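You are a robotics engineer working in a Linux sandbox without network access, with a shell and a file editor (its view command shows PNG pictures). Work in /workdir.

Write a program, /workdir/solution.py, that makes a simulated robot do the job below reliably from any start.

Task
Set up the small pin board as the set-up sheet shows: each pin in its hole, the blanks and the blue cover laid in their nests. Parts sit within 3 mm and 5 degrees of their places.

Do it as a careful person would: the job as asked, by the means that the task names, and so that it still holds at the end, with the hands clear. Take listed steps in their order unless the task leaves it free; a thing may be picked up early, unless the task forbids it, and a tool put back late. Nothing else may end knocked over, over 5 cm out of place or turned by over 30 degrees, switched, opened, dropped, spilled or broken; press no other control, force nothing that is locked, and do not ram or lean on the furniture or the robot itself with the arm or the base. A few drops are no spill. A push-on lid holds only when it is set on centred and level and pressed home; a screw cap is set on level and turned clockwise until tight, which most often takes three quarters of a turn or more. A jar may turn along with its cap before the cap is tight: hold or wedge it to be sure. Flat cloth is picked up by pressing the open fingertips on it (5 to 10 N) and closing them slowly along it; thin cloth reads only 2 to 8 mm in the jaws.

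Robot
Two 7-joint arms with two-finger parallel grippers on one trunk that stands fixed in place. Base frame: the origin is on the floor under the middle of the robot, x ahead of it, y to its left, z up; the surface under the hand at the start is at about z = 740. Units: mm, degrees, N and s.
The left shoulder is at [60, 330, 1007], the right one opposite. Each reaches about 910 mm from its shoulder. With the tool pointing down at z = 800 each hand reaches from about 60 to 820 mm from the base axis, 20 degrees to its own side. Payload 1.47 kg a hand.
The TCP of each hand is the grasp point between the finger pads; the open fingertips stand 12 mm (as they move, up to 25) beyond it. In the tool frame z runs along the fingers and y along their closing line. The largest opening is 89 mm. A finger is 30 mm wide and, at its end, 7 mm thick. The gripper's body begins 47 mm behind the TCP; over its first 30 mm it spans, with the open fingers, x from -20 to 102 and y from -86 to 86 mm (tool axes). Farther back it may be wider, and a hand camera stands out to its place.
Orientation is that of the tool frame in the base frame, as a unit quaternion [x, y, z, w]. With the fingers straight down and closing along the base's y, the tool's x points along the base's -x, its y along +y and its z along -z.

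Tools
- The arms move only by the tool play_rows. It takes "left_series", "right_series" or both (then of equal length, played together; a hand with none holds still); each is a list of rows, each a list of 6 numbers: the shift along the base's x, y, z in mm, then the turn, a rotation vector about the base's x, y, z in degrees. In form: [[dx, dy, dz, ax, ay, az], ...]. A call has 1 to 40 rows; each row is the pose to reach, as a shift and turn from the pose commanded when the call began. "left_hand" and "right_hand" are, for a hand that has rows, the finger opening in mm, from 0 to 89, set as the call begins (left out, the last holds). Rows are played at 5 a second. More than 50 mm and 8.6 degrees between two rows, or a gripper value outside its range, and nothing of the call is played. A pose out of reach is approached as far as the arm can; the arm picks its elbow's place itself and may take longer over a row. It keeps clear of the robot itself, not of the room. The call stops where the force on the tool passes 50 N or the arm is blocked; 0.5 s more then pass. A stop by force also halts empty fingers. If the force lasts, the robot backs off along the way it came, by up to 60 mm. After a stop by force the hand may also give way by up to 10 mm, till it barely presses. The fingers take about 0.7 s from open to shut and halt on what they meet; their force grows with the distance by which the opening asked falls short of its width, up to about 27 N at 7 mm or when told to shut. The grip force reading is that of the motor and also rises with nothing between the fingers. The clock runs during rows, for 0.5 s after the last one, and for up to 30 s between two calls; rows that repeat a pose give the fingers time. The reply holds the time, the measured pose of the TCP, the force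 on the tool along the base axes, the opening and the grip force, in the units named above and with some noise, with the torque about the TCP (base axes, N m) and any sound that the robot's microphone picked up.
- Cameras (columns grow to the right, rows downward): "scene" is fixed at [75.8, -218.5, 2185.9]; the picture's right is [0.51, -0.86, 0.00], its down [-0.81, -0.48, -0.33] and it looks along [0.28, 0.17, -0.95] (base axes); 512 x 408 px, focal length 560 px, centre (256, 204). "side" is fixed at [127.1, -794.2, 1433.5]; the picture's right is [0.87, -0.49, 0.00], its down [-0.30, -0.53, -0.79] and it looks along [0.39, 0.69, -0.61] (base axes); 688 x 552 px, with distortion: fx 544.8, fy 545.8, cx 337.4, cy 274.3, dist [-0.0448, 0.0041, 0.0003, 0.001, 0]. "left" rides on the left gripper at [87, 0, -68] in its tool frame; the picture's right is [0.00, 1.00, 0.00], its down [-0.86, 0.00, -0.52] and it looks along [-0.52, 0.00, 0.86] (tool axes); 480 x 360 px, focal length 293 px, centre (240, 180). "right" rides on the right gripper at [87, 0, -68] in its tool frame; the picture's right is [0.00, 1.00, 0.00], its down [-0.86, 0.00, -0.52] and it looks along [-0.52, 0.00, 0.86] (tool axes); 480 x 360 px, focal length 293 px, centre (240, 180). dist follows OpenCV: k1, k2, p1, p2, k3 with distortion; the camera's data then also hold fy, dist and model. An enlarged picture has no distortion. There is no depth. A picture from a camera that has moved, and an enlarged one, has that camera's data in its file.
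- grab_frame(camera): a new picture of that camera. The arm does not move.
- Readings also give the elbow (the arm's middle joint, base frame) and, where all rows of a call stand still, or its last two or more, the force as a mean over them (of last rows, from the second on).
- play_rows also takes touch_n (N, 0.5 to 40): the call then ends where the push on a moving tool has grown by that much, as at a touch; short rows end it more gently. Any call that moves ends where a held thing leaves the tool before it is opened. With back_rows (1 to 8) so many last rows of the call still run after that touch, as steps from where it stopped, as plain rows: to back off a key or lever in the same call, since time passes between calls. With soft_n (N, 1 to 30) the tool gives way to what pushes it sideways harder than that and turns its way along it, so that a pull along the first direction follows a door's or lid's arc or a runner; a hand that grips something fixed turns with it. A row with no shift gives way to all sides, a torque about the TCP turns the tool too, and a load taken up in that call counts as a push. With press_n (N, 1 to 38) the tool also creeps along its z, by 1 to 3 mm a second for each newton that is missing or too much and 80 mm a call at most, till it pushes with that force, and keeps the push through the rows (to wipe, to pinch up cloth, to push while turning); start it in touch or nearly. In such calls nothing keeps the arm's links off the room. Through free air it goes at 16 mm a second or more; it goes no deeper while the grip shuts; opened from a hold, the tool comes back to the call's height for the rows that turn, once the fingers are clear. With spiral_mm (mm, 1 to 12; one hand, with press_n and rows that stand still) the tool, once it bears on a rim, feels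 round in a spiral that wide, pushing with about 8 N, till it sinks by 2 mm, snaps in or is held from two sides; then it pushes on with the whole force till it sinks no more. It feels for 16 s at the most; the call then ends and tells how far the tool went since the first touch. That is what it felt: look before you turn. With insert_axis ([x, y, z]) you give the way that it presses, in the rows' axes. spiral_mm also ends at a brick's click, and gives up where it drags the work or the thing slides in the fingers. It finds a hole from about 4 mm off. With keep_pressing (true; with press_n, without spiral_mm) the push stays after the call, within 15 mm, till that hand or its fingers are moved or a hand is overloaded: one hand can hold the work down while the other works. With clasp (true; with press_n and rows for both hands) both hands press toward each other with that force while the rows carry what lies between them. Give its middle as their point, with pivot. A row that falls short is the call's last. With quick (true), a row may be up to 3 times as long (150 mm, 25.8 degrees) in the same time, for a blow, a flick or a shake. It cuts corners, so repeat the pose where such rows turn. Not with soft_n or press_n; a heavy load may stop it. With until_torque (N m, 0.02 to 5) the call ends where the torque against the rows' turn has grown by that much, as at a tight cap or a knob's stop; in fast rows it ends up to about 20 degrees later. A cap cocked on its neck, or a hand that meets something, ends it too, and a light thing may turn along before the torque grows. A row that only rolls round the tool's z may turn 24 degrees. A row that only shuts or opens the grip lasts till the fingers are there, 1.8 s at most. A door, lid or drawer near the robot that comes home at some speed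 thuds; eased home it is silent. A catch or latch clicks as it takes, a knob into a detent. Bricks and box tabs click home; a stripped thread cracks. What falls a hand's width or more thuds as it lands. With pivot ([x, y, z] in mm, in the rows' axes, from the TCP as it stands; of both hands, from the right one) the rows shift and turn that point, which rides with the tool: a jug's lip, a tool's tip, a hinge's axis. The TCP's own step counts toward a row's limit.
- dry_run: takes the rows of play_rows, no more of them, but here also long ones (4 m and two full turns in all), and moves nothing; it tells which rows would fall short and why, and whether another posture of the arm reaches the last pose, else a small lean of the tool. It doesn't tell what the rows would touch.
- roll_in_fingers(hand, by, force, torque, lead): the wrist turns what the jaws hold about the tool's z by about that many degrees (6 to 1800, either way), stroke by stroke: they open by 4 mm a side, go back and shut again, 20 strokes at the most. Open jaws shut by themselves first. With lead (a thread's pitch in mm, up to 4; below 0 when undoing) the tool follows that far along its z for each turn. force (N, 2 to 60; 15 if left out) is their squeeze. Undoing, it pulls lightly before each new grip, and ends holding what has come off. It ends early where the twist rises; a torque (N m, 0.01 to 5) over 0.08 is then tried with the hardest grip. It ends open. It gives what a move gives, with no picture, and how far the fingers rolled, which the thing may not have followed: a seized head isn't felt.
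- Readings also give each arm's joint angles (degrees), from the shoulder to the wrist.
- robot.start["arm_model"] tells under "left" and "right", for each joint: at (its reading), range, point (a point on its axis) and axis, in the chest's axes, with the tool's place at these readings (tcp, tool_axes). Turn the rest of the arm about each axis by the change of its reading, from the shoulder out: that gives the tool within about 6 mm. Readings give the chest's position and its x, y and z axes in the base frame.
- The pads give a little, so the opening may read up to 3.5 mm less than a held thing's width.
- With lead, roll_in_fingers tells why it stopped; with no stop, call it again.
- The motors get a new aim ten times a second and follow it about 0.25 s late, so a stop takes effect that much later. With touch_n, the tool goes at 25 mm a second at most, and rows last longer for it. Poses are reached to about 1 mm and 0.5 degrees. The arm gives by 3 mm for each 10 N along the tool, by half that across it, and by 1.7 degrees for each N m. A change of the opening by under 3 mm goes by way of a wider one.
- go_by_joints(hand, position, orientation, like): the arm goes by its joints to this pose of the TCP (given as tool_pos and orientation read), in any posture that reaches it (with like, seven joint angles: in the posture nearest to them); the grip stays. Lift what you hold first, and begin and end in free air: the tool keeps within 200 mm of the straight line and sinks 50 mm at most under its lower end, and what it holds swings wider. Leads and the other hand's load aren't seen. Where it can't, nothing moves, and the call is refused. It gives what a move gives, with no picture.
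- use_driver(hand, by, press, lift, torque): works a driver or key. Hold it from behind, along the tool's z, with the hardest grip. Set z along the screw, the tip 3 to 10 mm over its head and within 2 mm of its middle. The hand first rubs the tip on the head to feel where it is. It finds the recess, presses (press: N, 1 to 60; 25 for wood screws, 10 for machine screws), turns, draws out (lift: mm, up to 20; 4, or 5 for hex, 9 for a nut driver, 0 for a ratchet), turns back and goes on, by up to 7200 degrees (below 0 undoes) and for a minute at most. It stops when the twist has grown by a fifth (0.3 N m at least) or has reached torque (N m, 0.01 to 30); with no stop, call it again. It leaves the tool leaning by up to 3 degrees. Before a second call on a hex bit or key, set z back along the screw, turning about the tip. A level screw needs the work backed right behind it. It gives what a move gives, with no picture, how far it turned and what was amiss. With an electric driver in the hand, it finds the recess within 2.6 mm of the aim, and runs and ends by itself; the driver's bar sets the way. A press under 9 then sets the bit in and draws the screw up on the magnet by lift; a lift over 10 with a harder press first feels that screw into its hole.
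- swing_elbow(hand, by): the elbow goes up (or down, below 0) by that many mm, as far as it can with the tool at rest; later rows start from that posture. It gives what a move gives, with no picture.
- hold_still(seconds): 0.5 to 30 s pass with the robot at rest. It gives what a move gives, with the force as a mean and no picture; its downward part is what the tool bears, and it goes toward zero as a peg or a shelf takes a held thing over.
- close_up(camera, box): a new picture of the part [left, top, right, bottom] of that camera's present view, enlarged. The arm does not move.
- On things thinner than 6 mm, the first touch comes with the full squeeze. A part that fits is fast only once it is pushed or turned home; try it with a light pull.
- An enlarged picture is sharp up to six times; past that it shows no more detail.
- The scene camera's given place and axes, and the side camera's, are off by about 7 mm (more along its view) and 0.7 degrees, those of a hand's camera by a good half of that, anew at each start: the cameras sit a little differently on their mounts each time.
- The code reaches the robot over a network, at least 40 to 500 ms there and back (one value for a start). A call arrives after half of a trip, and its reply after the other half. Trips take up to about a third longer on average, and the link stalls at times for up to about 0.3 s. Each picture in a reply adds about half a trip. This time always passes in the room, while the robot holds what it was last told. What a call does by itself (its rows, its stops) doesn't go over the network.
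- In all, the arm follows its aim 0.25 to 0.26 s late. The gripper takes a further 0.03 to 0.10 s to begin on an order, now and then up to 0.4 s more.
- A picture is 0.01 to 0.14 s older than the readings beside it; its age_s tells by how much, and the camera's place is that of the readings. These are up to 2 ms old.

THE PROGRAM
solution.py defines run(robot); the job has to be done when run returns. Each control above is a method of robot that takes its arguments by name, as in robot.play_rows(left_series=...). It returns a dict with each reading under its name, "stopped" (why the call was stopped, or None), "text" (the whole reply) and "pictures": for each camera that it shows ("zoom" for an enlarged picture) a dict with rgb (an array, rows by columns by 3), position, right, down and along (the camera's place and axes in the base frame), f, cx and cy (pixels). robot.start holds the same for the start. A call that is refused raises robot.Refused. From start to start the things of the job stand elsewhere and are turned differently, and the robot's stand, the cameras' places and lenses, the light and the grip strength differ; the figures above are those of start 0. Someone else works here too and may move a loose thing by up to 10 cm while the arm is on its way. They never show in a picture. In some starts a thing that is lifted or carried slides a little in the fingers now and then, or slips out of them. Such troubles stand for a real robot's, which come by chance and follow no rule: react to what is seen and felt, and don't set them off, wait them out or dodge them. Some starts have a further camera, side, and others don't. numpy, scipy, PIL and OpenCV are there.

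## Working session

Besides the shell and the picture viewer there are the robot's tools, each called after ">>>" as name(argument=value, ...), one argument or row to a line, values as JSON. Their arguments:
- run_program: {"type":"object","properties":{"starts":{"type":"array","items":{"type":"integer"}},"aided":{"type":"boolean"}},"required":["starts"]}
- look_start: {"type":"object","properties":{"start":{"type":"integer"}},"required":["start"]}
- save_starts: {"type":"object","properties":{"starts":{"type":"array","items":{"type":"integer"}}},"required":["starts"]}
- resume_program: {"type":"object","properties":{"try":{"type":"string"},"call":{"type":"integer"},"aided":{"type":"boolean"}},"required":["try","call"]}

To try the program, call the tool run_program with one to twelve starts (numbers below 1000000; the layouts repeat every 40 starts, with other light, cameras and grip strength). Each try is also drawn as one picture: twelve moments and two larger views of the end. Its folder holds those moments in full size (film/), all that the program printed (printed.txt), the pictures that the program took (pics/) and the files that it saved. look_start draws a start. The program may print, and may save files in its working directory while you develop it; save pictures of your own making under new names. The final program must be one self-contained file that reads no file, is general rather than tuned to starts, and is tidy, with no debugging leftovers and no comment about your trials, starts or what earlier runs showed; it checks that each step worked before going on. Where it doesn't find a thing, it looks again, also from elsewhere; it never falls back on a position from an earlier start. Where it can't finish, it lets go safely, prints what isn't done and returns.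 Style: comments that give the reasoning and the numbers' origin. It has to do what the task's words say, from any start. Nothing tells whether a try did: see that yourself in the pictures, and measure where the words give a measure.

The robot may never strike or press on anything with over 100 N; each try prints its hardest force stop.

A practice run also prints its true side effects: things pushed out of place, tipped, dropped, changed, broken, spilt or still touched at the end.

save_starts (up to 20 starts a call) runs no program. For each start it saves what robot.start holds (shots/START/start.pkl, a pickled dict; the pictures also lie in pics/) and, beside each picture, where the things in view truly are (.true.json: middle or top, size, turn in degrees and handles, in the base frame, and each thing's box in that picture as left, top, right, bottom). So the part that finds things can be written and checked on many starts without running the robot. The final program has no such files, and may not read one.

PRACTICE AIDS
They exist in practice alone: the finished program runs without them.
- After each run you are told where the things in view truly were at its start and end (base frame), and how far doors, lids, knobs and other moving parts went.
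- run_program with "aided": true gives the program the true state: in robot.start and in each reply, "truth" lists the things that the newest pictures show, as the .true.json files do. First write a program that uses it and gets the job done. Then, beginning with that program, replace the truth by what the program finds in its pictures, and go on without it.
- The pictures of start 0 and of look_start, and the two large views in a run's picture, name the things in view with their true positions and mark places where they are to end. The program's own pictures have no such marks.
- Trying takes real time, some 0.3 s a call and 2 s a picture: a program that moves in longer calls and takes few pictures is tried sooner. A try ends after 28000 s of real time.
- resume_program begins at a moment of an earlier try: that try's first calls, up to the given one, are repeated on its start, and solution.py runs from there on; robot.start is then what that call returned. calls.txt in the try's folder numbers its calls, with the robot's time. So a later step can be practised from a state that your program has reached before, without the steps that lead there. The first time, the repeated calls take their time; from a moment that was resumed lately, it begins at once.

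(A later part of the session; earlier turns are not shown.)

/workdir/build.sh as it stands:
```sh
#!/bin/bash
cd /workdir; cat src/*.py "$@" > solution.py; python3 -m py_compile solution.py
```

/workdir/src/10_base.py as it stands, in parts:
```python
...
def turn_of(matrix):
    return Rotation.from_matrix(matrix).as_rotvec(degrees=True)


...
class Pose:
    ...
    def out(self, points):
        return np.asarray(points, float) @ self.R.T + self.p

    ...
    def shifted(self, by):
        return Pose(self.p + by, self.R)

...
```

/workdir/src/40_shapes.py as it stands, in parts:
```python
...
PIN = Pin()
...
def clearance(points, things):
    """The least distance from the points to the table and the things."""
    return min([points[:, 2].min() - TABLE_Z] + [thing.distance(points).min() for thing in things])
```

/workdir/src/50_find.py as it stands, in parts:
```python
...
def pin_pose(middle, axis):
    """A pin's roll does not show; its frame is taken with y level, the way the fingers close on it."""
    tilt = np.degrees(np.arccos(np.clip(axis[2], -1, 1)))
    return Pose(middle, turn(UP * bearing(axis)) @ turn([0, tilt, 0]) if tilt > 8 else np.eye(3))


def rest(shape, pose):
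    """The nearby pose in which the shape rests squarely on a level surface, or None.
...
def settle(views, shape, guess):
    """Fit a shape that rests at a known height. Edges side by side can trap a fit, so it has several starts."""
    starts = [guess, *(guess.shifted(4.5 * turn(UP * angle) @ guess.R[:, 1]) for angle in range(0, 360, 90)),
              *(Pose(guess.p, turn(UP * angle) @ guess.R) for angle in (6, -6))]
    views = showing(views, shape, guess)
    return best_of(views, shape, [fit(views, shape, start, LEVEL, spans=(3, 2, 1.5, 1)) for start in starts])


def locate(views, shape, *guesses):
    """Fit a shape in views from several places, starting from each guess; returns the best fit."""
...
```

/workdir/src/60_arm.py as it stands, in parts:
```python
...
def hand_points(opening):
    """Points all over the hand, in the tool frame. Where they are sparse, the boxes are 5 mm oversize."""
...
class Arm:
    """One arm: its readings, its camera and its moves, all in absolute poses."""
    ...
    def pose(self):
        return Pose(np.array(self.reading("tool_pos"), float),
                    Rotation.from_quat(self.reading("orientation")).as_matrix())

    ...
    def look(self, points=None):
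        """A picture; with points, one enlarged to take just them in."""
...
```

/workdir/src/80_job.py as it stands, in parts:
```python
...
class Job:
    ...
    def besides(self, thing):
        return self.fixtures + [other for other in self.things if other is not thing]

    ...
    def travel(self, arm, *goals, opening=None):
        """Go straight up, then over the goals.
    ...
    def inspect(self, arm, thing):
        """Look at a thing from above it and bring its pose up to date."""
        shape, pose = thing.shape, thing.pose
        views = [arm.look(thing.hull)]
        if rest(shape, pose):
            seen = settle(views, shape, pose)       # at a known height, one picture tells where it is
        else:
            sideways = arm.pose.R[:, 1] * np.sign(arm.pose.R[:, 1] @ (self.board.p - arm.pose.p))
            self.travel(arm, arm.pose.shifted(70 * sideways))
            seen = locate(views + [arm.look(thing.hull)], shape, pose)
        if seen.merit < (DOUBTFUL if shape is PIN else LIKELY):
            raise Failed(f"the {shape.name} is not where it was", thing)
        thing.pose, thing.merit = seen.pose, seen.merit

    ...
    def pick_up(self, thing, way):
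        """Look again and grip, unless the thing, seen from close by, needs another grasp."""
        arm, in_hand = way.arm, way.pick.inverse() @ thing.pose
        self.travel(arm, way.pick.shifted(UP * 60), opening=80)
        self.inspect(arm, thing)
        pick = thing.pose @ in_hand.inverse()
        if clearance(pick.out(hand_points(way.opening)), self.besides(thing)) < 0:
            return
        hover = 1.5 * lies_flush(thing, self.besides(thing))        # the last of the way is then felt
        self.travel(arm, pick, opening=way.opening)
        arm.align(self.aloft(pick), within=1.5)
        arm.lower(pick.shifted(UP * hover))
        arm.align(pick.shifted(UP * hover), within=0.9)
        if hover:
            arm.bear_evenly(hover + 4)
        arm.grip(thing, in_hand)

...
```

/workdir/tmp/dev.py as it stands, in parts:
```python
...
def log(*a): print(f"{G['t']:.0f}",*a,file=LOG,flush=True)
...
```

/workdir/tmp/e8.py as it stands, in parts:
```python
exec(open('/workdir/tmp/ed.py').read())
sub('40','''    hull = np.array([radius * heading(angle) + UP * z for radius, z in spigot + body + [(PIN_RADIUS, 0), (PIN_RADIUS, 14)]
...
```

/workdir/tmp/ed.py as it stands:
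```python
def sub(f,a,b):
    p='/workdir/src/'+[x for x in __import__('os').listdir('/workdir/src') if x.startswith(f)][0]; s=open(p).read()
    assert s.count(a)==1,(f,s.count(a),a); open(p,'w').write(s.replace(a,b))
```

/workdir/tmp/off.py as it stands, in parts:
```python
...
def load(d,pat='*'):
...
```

```bash
cd /workdir && cat > tmp/e9.py <<'EOF'
exec(open('/workdir/tmp/ed.py').read())
sub('80','''        views = [arm.look(thing.hull)]
        if rest(shape, pose):
            seen = settle(views, shape, pose)       # at a known height, one picture tells where it is
        else:
            sideways = arm.pose.R[:, 1] * np.sign(arm.pose.R[:, 1] @ (self.board.p - arm.pose.p))
            self.travel(arm, arm.pose.shifted(70 * sideways))
            seen = locate(views + [arm.look(thing.hull)], shape, pose)
''','''        views = [arm.look(thing.hull)]
        # From afar, a fallen pin's head is not always told from its spigot.
        guesses = [pose, pin_pose(pose.p, -pose.axis)] if shape is PIN and pose.tilt > 30 else [pose]
        if rest(shape, pose):       # at a known height, one picture tells where it is
            seen = max((settle(views, shape, guess) for guess in guesses), key=lambda seen: seen.merit)
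        else:
            sideways = arm.pose.R[:, 1] * np.sign(arm.pose.R[:, 1] @ (self.board.p - arm.pose.p))
            self.travel(arm, arm.pose.shifted(70 * sideways))
            seen = locate(views + [arm.look(thing.hull)], shape, *guesses)
''')
sub('80','''        if clearance(pick.out(hand_points(way.opening)), self.besides(thing)) < 0:
            return
''','''        turned = np.linalg.norm(turn_of(pick.R @ way.pick.R.T))
        if turned > 30 or clearance(pick.out(hand_points(way.opening)), self.besides(thing)) < 0:
            return
''')
EOF
python3 tmp/e9.py; cat > tmp/stress.py <<'EOF'
# practice only: let things fall at random moments of a carry, to exercise the recovery
_play=Arm.play; RNG={}
def _dropping(self,poses,opening=None,**o):
    rng=RNG.setdefault(0,np.random.default_rng(int(abs(self.robot.start['left_tool_pos'][0])*10)))
    if self.load and 'press_n' not in o and len(poses)>2 and RNG.get('n',0)<5 and rng.random()<len(poses)*(.003 if self.load.shape is PIN else .008):
        k=int(rng.integers(0,len(poses)-1)); RNG['n']=RNG.get('n',0)+1; load,self.load=self.load,None; log('INDUCED')
        if k: _play(self,poses[:k])
        _play(self,poses[k:k+3],load.shape.width+3.5); self.load=load
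        return _play(self,[self.pose]*3,0)
    return _play(self,poses,opening,**o)
Arm.play=_dropping; Job.MOST_SETBACKS=10
EOF
./build.sh tmp/dev.py tmp/stress.py
```

```text
(no output)
```

>>> run_program(
  starts=[34,97,62,64,66,68,71,75],
  aided=true,
)

```text
start 34: the program ran to its end; ended at 1631 s after 1027 calls; force stops 0; side effects: none; picture: runs/024_start34/film.png
truly, at the start (base frame, mm): nest pin middle [322.0, 472.0, 771.0], turned -66.0 degrees; nest pin middle [293.0, 13.0, 771.0], turned 21.0 degrees; nest pin middle [369.0, 481.0, 771.0], turned -1.0 degrees; nest pin middle [561.0, 239.0, 771.0], turned -178.0 degrees; nest pin middle [319.0, 191.0, 771.0], turned -118.0 degrees; nest pin middle [314.0, 79.0, 771.0], turned 66.0 degrees; nest pin middle [421.0, 489.0, 771.0], turned -66.0 degrees; nest pin middle [621.0, 149.0, 771.0], turned -53.0 degrees; nest pin middle [571.0, 424.0, 771.0], turned 57.0 degrees; nest pin middle [262.0, 364.0, 771.0], turned -6.0 degrees; nest pin middle [362.0, 200.0, 771.0], turned -167.0 degrees; strip blank middle [363.0, -287.0, 761.0], turned -112.0 degrees; strip blank middle [511.0, -347.0, 761.0], turned -112.0 degrees; notched blank middle [437.0, -317.0, 761.0], turned -112.0 degrees; notched blank middle [585.0, -377.0, 761.0], turned -112.0 degrees; pierced blank middle [626.0, 295.0, 761.0], turned -92.0 degrees
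truly, at the end (base frame, mm): nest pin middle [411.0, 160.0, 778.0], turned -60.0 degrees; nest pin middle [539.0, -32.0, 778.0], turned 15.0 degrees; nest pin middle [571.0, 64.0, 778.0], turned -8.0 degrees; nest pin middle [443.0, 128.0, 778.0], turned 126.0 degrees; nest pin middle [571.0, -128.0, 778.0], turned -119.0 degrees; nest pin middle [571.0, -64.0, 778.0], turned 59.0 degrees; nest pin middle [571.0, 128.0, 778.0], turned -57.0 degrees; nest pin middle [443.0, 64.0, 778.0], turned -157.0 degrees; nest pin middle [539.0, 160.0, 778.0], turned 58.0 degrees; nest pin middle [411.0, -128.0, 778.0], turned 0.0 degrees; nest pin middle [411.0, -32.0, 778.0], turned -167.0 degrees; strip blank middle [539.0, 91.0, 761.0], turned -90.0 degrees; strip blank middle [500.0, -281.0, 750.0], turned -114.0 degrees; notched blank middle [450.0, -321.0, 761.0], turned -109.0 degrees; notched blank middle [585.0, -377.0, 761.0], turned -112.0 degrees; pierced blank middle [626.0, 295.0, 761.0], turned -92.0 degrees
pin slipped out of fingers
pin slipped out of fingers
strip blank slipped out of fingers
strip blank slipped out of fingers
strip blank slipped out of fingers
strip blank is not where it was
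strip blank is not where it was
strip blank is not where it was
strip blank is not where it was
no way found to place second strip blank
strip blank is not where it was
Not done: second strip blank, notched blank, secon

start 97: the program ran to its end; ended at 1113 s after 688 calls; force stops 0; side effects: none; picture: runs/024_start97/film.png
truly, at the start (base frame, mm): nest pin middle [616.0, 423.0, 771.0], turned 92.0 degrees; nest pin middle [689.0, 216.0, 771.0], turned -168.0 degrees; nest pin middle [337.0, 65.0, 771.0], turned 150.0 degrees; nest pin middle [350.0, 138.0, 771.0], turned 60.0 degrees; nest pin middle [443.0, 505.0, 771.0], turned -62.0 degrees; nest pin middle [418.0, 217.0, 763.0], turned 173.0 degrees; nest pin middle [359.0, 472.0, 771.0], turned 101.0 degrees; nest pin middle [353.0, 209.0, 771.0], turned -150.0 degrees; nest pin middle [604.0, 232.0, 771.0], turned 86.0 degrees; nest pin middle [602.0, 462.0, 771.0], turned -46.0 degrees; nest pin middle [510.0, 353.0, 771.0], turned 149.0 degrees; strip blank middle [377.0, -271.0, 761.0], turned -115.0 degrees; strip blank middle [522.0, -340.0, 761.0], turned -115.0 degrees; notched blank middle [449.0, -305.0, 761.0], turned -115.0 degrees; notched blank middle [594.0, -374.0, 761.0], turned -115.0 degrees; pierced blank middle [630.0, 320.0, 761.0], turned -90.0 degrees
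truly, at the end (base frame, mm): nest pin middle [621.0, 64.0, 778.0], turned 92.0 degrees; nest pin middle [493.0, 64.0, 778.0], turned 171.0 degrees; nest pin middle [589.0, -32.0, 778.0], turned 154.0 degrees; nest pin middle [621.0, -64.0, 778.0], turned 57.0 degrees; nest pin middle [461.0, 160.0, 778.0], turned -61.0 degrees; nest pin middle [589.0, 160.0, 778.0], turned -177.0 degrees; nest pin middle [493.0, 128.0, 778.0], turned 101.0 degrees; nest pin middle [621.0, -128.0, 778.0], turned -150.0 degrees; nest pin middle [461.0, -32.0, 778.0], turned 77.0 degrees; nest pin middle [621.0, 128.0, 778.0], turned -46.0 degrees; nest pin middle [461.0, -128.0, 778.0], turned 155.0 degrees; strip blank middle [589.0, 91.0, 761.0], turned -90.0 degrees; strip blank middle [589.0, 91.0, 763.0], turned -91.0 degrees; notched blank middle [589.0, -92.0, 761.0], turned -90.0 degrees; notched blank middle [589.0, -92.0, 763.0], turned -90.0 degrees; pierced blank middle [460.0, -80.0, 761.0], turned -90.0 degrees
strip blank slipped out of fingers
strip blank slipped out of fingers
strip blank slipped out of fingers
notched blank slipped out of fingers
The board is set up.

start 62: the program ran to its end; ended at 1752 s after 876 calls; force stops 0; side effects: none; picture: runs/024_start62/film.png
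truly, at the start (base frame, mm): nest pin middle [313.0, 249.0, 771.0], turned 167.0 degrees; nest pin middle [349.0, -3.0, 771.0], turned 94.0 degrees; nest pin middle [531.0, 355.0, 771.0], turned 77.0 degrees; nest pin middle [367.0, -110.0, 771.0], turned -28.0 degrees; nest pin middle [410.0, 150.0, 771.0], turned 60.0 degrees; nest pin middle [350.0, 30.0, 771.0], turned -75.0 degrees; nest pin middle [629.0, 423.0, 771.0], turned -152.0 degrees; nest pin middle [598.0, 173.0, 771.0], turned 29.0 degrees; nest pin middle [349.0, 72.0, 771.0], turned 77.0 degrees; nest pin middle [413.0, 425.0, 771.0], turned -152.0 degrees; nest pin middle [382.0, -42.0, 771.0], turned -137.0 degrees; strip blank middle [377.0, -333.0, 761.0], turned -96.0 degrees; strip blank middle [536.0, -350.0, 761.0], turned -96.0 degrees; notched blank middle [457.0, -342.0, 761.0], turned -96.0 degrees; notched blank middle [616.0, -359.0, 761.0], turned -96.0 degrees; pierced blank middle [646.0, 289.0, 761.0], turned -91.0 degrees
truly, at the end (base frame, mm): nest pin middle [493.0, 78.0, 778.0], turned 10.0 degrees; nest pin middle [621.0, -114.0, 778.0], turned 103.0 degrees; nest pin middle [621.0, 14.0, 778.0], turned 79.0 degrees; nest pin middle [621.0, -178.0, 778.0], turned -57.0 degrees; nest pin middle [493.0, 14.0, 778.0], turned 55.0 degrees; nest pin middle [461.0, -82.0, 778.0], turned -72.0 degrees; nest pin middle [589.0, 110.0, 778.0], turned -149.0 degrees; nest pin middle [461.0, 110.0, 778.0], turned 11.0 degrees; nest pin middle [461.0, -178.0, 778.0], turned 86.0 degrees; nest pin middle [621.0, 78.0, 778.0], turned -146.0 degrees; nest pin middle [589.0, -82.0, 778.0], turned -138.0 degrees; strip blank middle [589.0, 41.0, 763.0], turned -89.0 degrees;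 strip blank middle [589.0, 42.0, 761.0], turned -91.0 degrees; notched blank middle [588.0, -142.0, 763.0], turned -90.0 degrees; notched blank middle [589.0, -143.0, 761.0], turned -91.0 degrees; pierced blank middle [461.0, -130.0, 761.0], turned -90.0 degrees
pin slipped out of fingers
pin is not where it was
pin is not where it was
pin slipped out of fingers
pin slipped out of fingers
pin slipped out of fingers
The board is set up.

start 64: the program ran to its end; ended at 1984 s after 1096 calls; force stops 0; side effects: none; picture: runs/024_start64/film.png
truly, at the start (base frame, mm): nest pin middle [351.0, -31.0, 771.0], turned -28.0 degrees; nest pin middle [537.0, 260.0, 771.0], turned -86.0 degrees; nest pin middle [657.0, 25.0, 771.0], turned 67.0 degrees; nest pin middle [475.0, 336.0, 771.0], turned -60.0 degrees; nest pin middle [492.0, 250.0, 771.0], turned 3.0 degrees; nest pin middle [436.0, 22.0, 767.0], turned -7.0 degrees; nest pin middle [339.0, -304.0, 771.0], turned 3.0 degrees; nest pin middle [345.0, -194.0, 771.0], turned -70.0 degrees; nest pin middle [320.0, 149.0, 771.0], turned -132.0 degrees; nest pin middle [514.0, 22.0, 748.0], turned 24.0 degrees; nest pin middle [558.0, 42.0, 748.0], turned -91.0 degrees; strip blank middle [340.0, -460.0, 761.0], turned -93.0 degrees; strip blank middle [499.0, -470.0, 761.0], turned -93.0 degrees; notched blank middle [419.0, -465.0, 761.0], turned -93.0 degrees; notched blank middle [579.0, -474.0, 761.0], turned -93.0 degrees; pierced blank middle [646.0, 140.0, 761.0], turned -81.0 degrees
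truly, at the end (base frame, mm): nest pin middle [621.0, -328.0, 778.0], turned -25.0 degrees; nest pin middle [621.0, -136.0, 778.0], turned -102.0 degrees; nest pin middle [493.0, -136.0, 778.0], turned -121.0 degrees; nest pin middle [621.0, -72.0, 778.0], turned -66.0 degrees; nest pin middle [461.0, -40.0, 778.0], turned -1.0 degrees; nest pin middle [589.0, -40.0, 778.0], turned -77.0 degrees; nest pin middle [589.0, -232.0, 778.0], turned 2.0 degrees; nest pin middle [621.0, -265.0, 778.0], turned -78.0 degrees; nest pin middle [493.0, -72.0, 778.0], turned -131.0 degrees; nest pin middle [461.0, -232.0, 778.0], turned -109.0 degrees; nest pin middle [461.0, -328.0, 778.0], turned 19.0 degrees; strip blank middle [527.0, -187.0, 761.0], turned -103.0 degrees; strip blank middle [589.0, -109.0, 761.0], turned -90.0 degrees; notched blank middle [419.0, -465.0, 761.0], turned -93.0 degrees; notched blank middle [579.0, -474.0, 761.0], turned -93.0 degrees; pierced blank middle [646.0, 140.0, 761.0], turned -81.0 degrees
pin slipped out of fingers
pin slipped out of fingers
pin slipped out of fingers
fingers missed pin
pin slipped out of fingers
strip blank slipped out of fingers
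strip blank slipped out of fingers
strip blank slipped out of fingers
no way found to place strip blank
no way found to place strip blank
strip blank is not where it was
Not done: second strip blank, notched blank, secon

start 66: the program ran to its end; ended at 1348 s after 754 calls; force stops 0; side effects: none; picture: runs/024_start66/film.png
truly, at the start (base frame, mm): nest pin middle [425.0, -40.0, 778.0], turned -118.0 degrees; nest pin middle [403.0, 24.0, 748.0], turned 4.0 degrees; nest pin middle [275.0, -184.0, 771.0], turned 0.0 degrees; nest pin middle [249.0, -99.0, 771.0], turned -129.0 degrees; nest pin middle [260.0, -40.0, 771.0], turned -18.0 degrees; nest pin middle [308.0, 260.0, 771.0], turned -48.0 degrees; nest pin middle [591.0, 166.0, 771.0], turned -56.0 degrees; nest pin middle [603.0, -61.0, 771.0], turned 1.0 degrees; nest pin middle [596.0, -8.0, 771.0], turned -145.0 degrees; nest pin middle [498.0, 261.0, 771.0], turned 175.0 degrees; nest pin middle [562.0, 238.0, 771.0], turned 83.0 degrees; strip blank middle [293.0, -513.0, 761.0], turned -103.0 degrees; strip blank middle [449.0, -548.0, 761.0], turned -103.0 degrees; notched blank middle [371.0, -531.0, 761.0], turned -103.0 degrees; notched blank middle [527.0, -566.0, 761.0], turned -103.0 degrees; pierced blank middle [526.0, 96.0, 761.0], turned -88.0 degrees
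truly, at the end (base frame, mm): nest pin middle [393.0, -136.0, 778.0], turned -124.0 degrees; nest pin middle [361.0, -232.0, 778.0], turned 109.0 degrees; nest pin middle [489.0, -232.0, 778.0], turned 2.0 degrees; nest pin middle [521.0, -264.0, 778.0], turned -124.0 degrees; nest pin middle [521.0, -328.0, 778.0], turned -18.0 degrees; nest pin middle [521.0, -136.0, 778.0], turned -48.0 degrees; nest pin middle [521.0, -72.0, 778.0], turned -56.0 degrees; nest pin middle [393.0, -72.0, 778.0], turned -24.0 degrees; nest pin middle [361.0, -40.0, 778.0], turned -145.0 degrees; nest pin middle [473.0, 107.0, 760.0], turned 159.0 degrees; nest pin middle [489.0, -40.0, 778.0], turned 89.0 degrees; strip blank middle [293.0, -513.0, 761.0], turned -103.0 degrees; strip blank middle [449.0, -548.0, 761.0], turned -103.0 degrees; notched blank middle [371.0, -531.0, 761.0], turned -103.0 degrees; notched blank middle [527.0, -566.0, 761.0], turned -103.0 degrees; pierced blank middle [492.0, 93.0, 758.0], turned -90.0 degrees
pin slipped out of fingers
pin is not where it was
no way found to place pin in J2
pin is not where it was
no way found to place pin in J2
no way found to place pin in J2
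pin is not where it was
no way found to place pin in J2
no way found to place pin in J2
pin is not where it was
no way found to place pin in J2
Not done: pin in J2, strip blank, second strip bla

start 68: the program ran to its end; ended at 1538 s after 779 calls; force stops 0; side effects: none; picture: runs/024_start68/film.png
truly, at the start (base frame, mm): nest pin middle [253.0, 296.0, 771.0], turned -113.0 degrees; nest pin middle [327.0, 306.0, 771.0], turned 163.0 degrees; nest pin middle [451.0, 83.0, 771.0], turned -165.0 degrees; nest pin middle [273.0, 47.0, 771.0], turned 15.0 degrees; nest pin middle [457.0, 164.0, 771.0], turned 57.0 degrees; nest pin middle [593.0, 158.0, 771.0], turned -118.0 degrees; nest pin middle [266.0, -64.0, 771.0], turned 119.0 degrees; nest pin middle [282.0, -128.0, 771.0], turned 150.0 degrees; nest pin middle [406.0, 132.0, 771.0], turned 70.0 degrees; nest pin middle [580.0, 70.0, 771.0], turned -63.0 degrees; nest pin middle [591.0, 2.0, 771.0], turned -30.0 degrees; strip blank middle [252.0, -463.0, 761.0], turned -99.0 degrees; strip blank middle [410.0, -487.0, 761.0], turned -99.0 degrees; notched blank middle [331.0, -475.0, 761.0], turned -99.0 degrees; notched blank middle [489.0, -499.0, 761.0], turned -99.0 degrees; pierced blank middle [530.0, 170.0, 761.0], turned -90.0 degrees
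truly, at the end (base frame, mm): nest pin middle [361.0, -278.0, 778.0], turned -116.0 degrees; nest pin middle [521.0, -22.0, 778.0], turned 146.0 degrees; nest pin middle [361.0, -182.0, 778.0], turned -158.0 degrees; nest pin middle [521.0, -278.0, 778.0], turned 10.0 degrees; nest pin middle [393.0, -22.0, 778.0], turned 49.0 degrees; nest pin middle [489.0, 10.0, 778.0], turned -118.0 degrees; nest pin middle [521.0, -214.0, 778.0], turned 110.0 degrees; nest pin middle [489.0, -182.0, 778.0], turned 144.0 degrees; nest pin middle [393.0, -86.0, 778.0], turned 68.0 degrees; nest pin middle [521.0, -86.0, 778.0], turned -69.0 degrees; nest pin middle [361.0, 10.0, 778.0], turned -65.0 degrees; strip blank middle [489.0, -58.0, 763.0], turned -90.0 degrees; strip blank middle [488.0, -59.0, 761.0], turned -90.0 degrees; notched blank middle [489.0, -242.0, 763.0], turned -90.0 degrees; notched blank middle [489.0, -242.0, 761.0], turned -90.0 degrees; pierced blank middle [362.0, -230.0, 761.0], turned -90.0 degrees
pin slipped out of fingers
pin slipped out of fingers
pin slipped out of fingers
pin slipped out of fingers
strip blank slipped out of fingers
The board is set up.

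start 71: the program ran to its end; ended at 1173 s after 699 calls; force stops 0; side effects: none; picture: runs/024_start71/film.png
truly, at the start (base frame, mm): nest pin middle [551.0, 458.0, 771.0], turned 1.0 degrees; nest pin middle [517.0, 152.0, 771.0], turned 48.0 degrees; nest pin middle [588.0, 441.0, 771.0], turned -151.0 degrees; nest pin middle [322.0, 410.0, 771.0], turned 31.0 degrees; nest pin middle [566.0, 221.0, 771.0], turned -70.0 degrees; nest pin middle [493.0, 439.0, 771.0], turned 130.0 degrees; nest pin middle [385.0, 80.0, 771.0], turned -147.0 degrees; nest pin middle [315.0, -150.0, 771.0], turned -1.0 degrees; nest pin middle [532.0, 318.0, 771.0], turned -36.0 degrees; nest pin middle [337.0, 90.0, 771.0], turned 106.0 degrees; nest pin middle [398.0, 463.0, 771.0], turned 109.0 degrees; strip blank middle [389.0, -383.0, 761.0], turned -85.0 degrees; strip blank middle [548.0, -368.0, 761.0], turned -85.0 degrees; notched blank middle [468.0, -375.0, 761.0], turned -85.0 degrees; notched blank middle [628.0, -361.0, 761.0], turned -85.0 degrees; pierced blank middle [675.0, 289.0, 761.0], turned -75.0 degrees
truly, at the end (base frame, mm): nest pin middle [621.0, 78.0, 778.0], turned 17.0 degrees; nest pin middle [461.0, -82.0, 778.0], turned 48.0 degrees; nest pin middle [589.0, 110.0, 778.0], turned -146.0 degrees; nest pin middle [493.0, 14.0, 778.0], turned 38.0 degrees; nest pin middle [461.0, -178.0, 778.0], turned -70.0 degrees; nest pin middle [621.0, 14.0, 778.0], turned 130.0 degrees; nest pin middle [621.0, -114.0, 778.0], turned -152.0 degrees; nest pin middle [589.0, -82.0, 778.0], turned 17.0 degrees; nest pin middle [493.0, 78.0, 778.0], turned -48.0 degrees; nest pin middle [621.0, -178.0, 778.0], turned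 83.0 degrees; nest pin middle [461.0, 110.0, 778.0], turned 95.0 degrees; strip blank middle [589.0, 41.0, 763.0], turned -90.0 degrees; strip blank middle [588.0, 42.0, 761.0], turned 90.0 degrees; notched blank middle [589.0, -142.0, 763.0], turned -90.0 degrees; notched blank middle [588.0, -142.0, 761.0], turned -90.0 degrees; pierced blank middle [461.0, -130.0, 761.0], turned -90.0 degrees
pin slipped out of fingers
pin slipped out of fingers
pin slipped out of fingers
pin slipped out of fingers
The board is set up.

start 75: the program ran to its end; ended at 1501 s after 934 calls; force stops 0; side effects: none; picture: runs/024_start75/film.png
truly, at the start (base frame, mm): nest pin middle [584.0, 140.0, 771.0], turned -140.0 degrees; nest pin middle [388.0, 48.0, 771.0], turned -20.0 degrees; nest pin middle [590.0, 189.0, 771.0], turned 55.0 degrees; nest pin middle [415.0, 94.0, 771.0], turned -79.0 degrees; nest pin middle [729.0, 217.0, 771.0], turned 90.0 degrees; nest pin middle [371.0, 233.0, 771.0], turned -55.0 degrees; nest pin middle [744.0, 67.0, 771.0], turned -32.0 degrees; nest pin middle [419.0, 354.0, 771.0], turned -66.0 degrees; nest pin middle [752.0, 161.0, 771.0], turned -41.0 degrees; nest pin middle [505.0, 372.0, 771.0], turned -151.0 degrees; nest pin middle [682.0, 345.0, 771.0], turned 21.0 degrees; strip blank middle [421.0, -363.0, 761.0], turned -116.0 degrees; strip blank middle [565.0, -433.0, 761.0], turned -116.0 degrees; notched blank middle [493.0, -398.0, 761.0], turned -116.0 degrees; notched blank middle [637.0, -468.0, 761.0], turned -116.0 degrees; pierced blank middle [670.0, 225.0, 761.0], turned -89.0 degrees
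truly, at the end (base frame, mm): nest pin middle [511.0, -132.0, 778.0], turned -140.0 degrees; nest pin middle [639.0, -132.0, 778.0], turned -26.0 degrees; nest pin middle [543.0, -36.0, 778.0], turned 55.0 degrees; nest pin middle [671.0, -164.0, 778.0], turned -85.0 degrees; nest pin middle [671.0, 28.0, 778.0], turned 95.0 degrees; nest pin middle [671.0, -228.0, 778.0], turned -55.0 degrees; nest pin middle [511.0, 60.0, 778.0], turned -27.0 degrees; nest pin middle [543.0, 28.0, 778.0], turned -60.0 degrees; nest pin middle [671.0, -36.0, 778.0], turned -47.0 degrees; nest pin middle [511.0, -228.0, 778.0], turned -147.0 degrees; nest pin middle [639.0, 61.0, 778.0], turned 13.0 degrees; strip blank middle [639.0, -8.0, 761.0], turned -90.0 degrees; strip blank middle [601.0, -125.0, 761.0], turned -100.0 degrees; notched blank middle [493.0, -398.0, 761.0], turned -116.0 degrees; notched blank middle [637.0, -468.0, 761.0], turned -116.0 degrees; pierced blank middle [590.0, 158.0, 741.0], turned -98.0 degrees
pin slipped out of fingers
strip blank slipped out of fingers
strip blank is not where it was
strip blank is not where it was
strip blank is not where it was
strip blank is not where it was
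strip blank is not where it was
strip blank slipped out of fingers
strip blank is not where it was
strip blank is not where it was
no way found to place second strip blank
Not done: second strip blank, notched blank, secon
```

```bash
cd /workdir && ls && wc -l src/*.py && cat build.sh && ls runs 2>/dev/null | tail -5; ls tmp
```

```text
__pycache__
build.sh
pics
runs
shots
solution.py
src
start0
tmp
  152 src/10_base.py
   88 src/20_view.py
   93 src/30_board.py
  145 src/40_shapes.py
  334 src/50_find.py
  203 src/60_arm.py
  233 src/70_plan.py
  378 src/80_job.py
 1626 total
#!/bin/bash
cd /workdir; cat src/*.py "$@" > solution.py; python3 -m py_compile solution.py
024_start66
024_start68
024_start71
024_start75
024_start97
L.sh
S.sh
V.py
a.png
b.png
cal.py
chaos.py
dev.py
ds.pk
ds.py
e1.py
e2.py
e3.py
e4.py
e5.py
e6.py
e7.py
e8.py
e9.py
ed.py
exp2.py
exp3.py
exp4.py
exp_survey.py
feat.pk
fl0.py
fl1.py
flush.py
held.py
jobs2.pk
lib0.py
mont.py
off.py
pk2png.py
scene0.pkl
scene17.pkl
scene23.pkl
scene24.pkl
scene26.pkl
scene36.pkl
scene4.pkl
scene9.pkl
scenes0.png
scenes12.png
scenes24.png
scenes36.png
sheet.py
sight.pk
slips.py
st.py
stress.py
t1.py
t10.py
t11.py
t12.py
t13.py
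t14.py
t15.out
t15.pk
t15.py
t16.py
t17.py
t18.pk
t18.py
t19.py
t2.py
t20.py
t21.py
t22.py
t23.py
t24.py
t25.out
t25.pk
t25.py
t26.py
t27.py
t28.py
t29.py
t3.out
t3.py
t30.py
t31.py
t32.py
t4.py
t5.py
t6.py
t7.py
t8.py
t9.py
```

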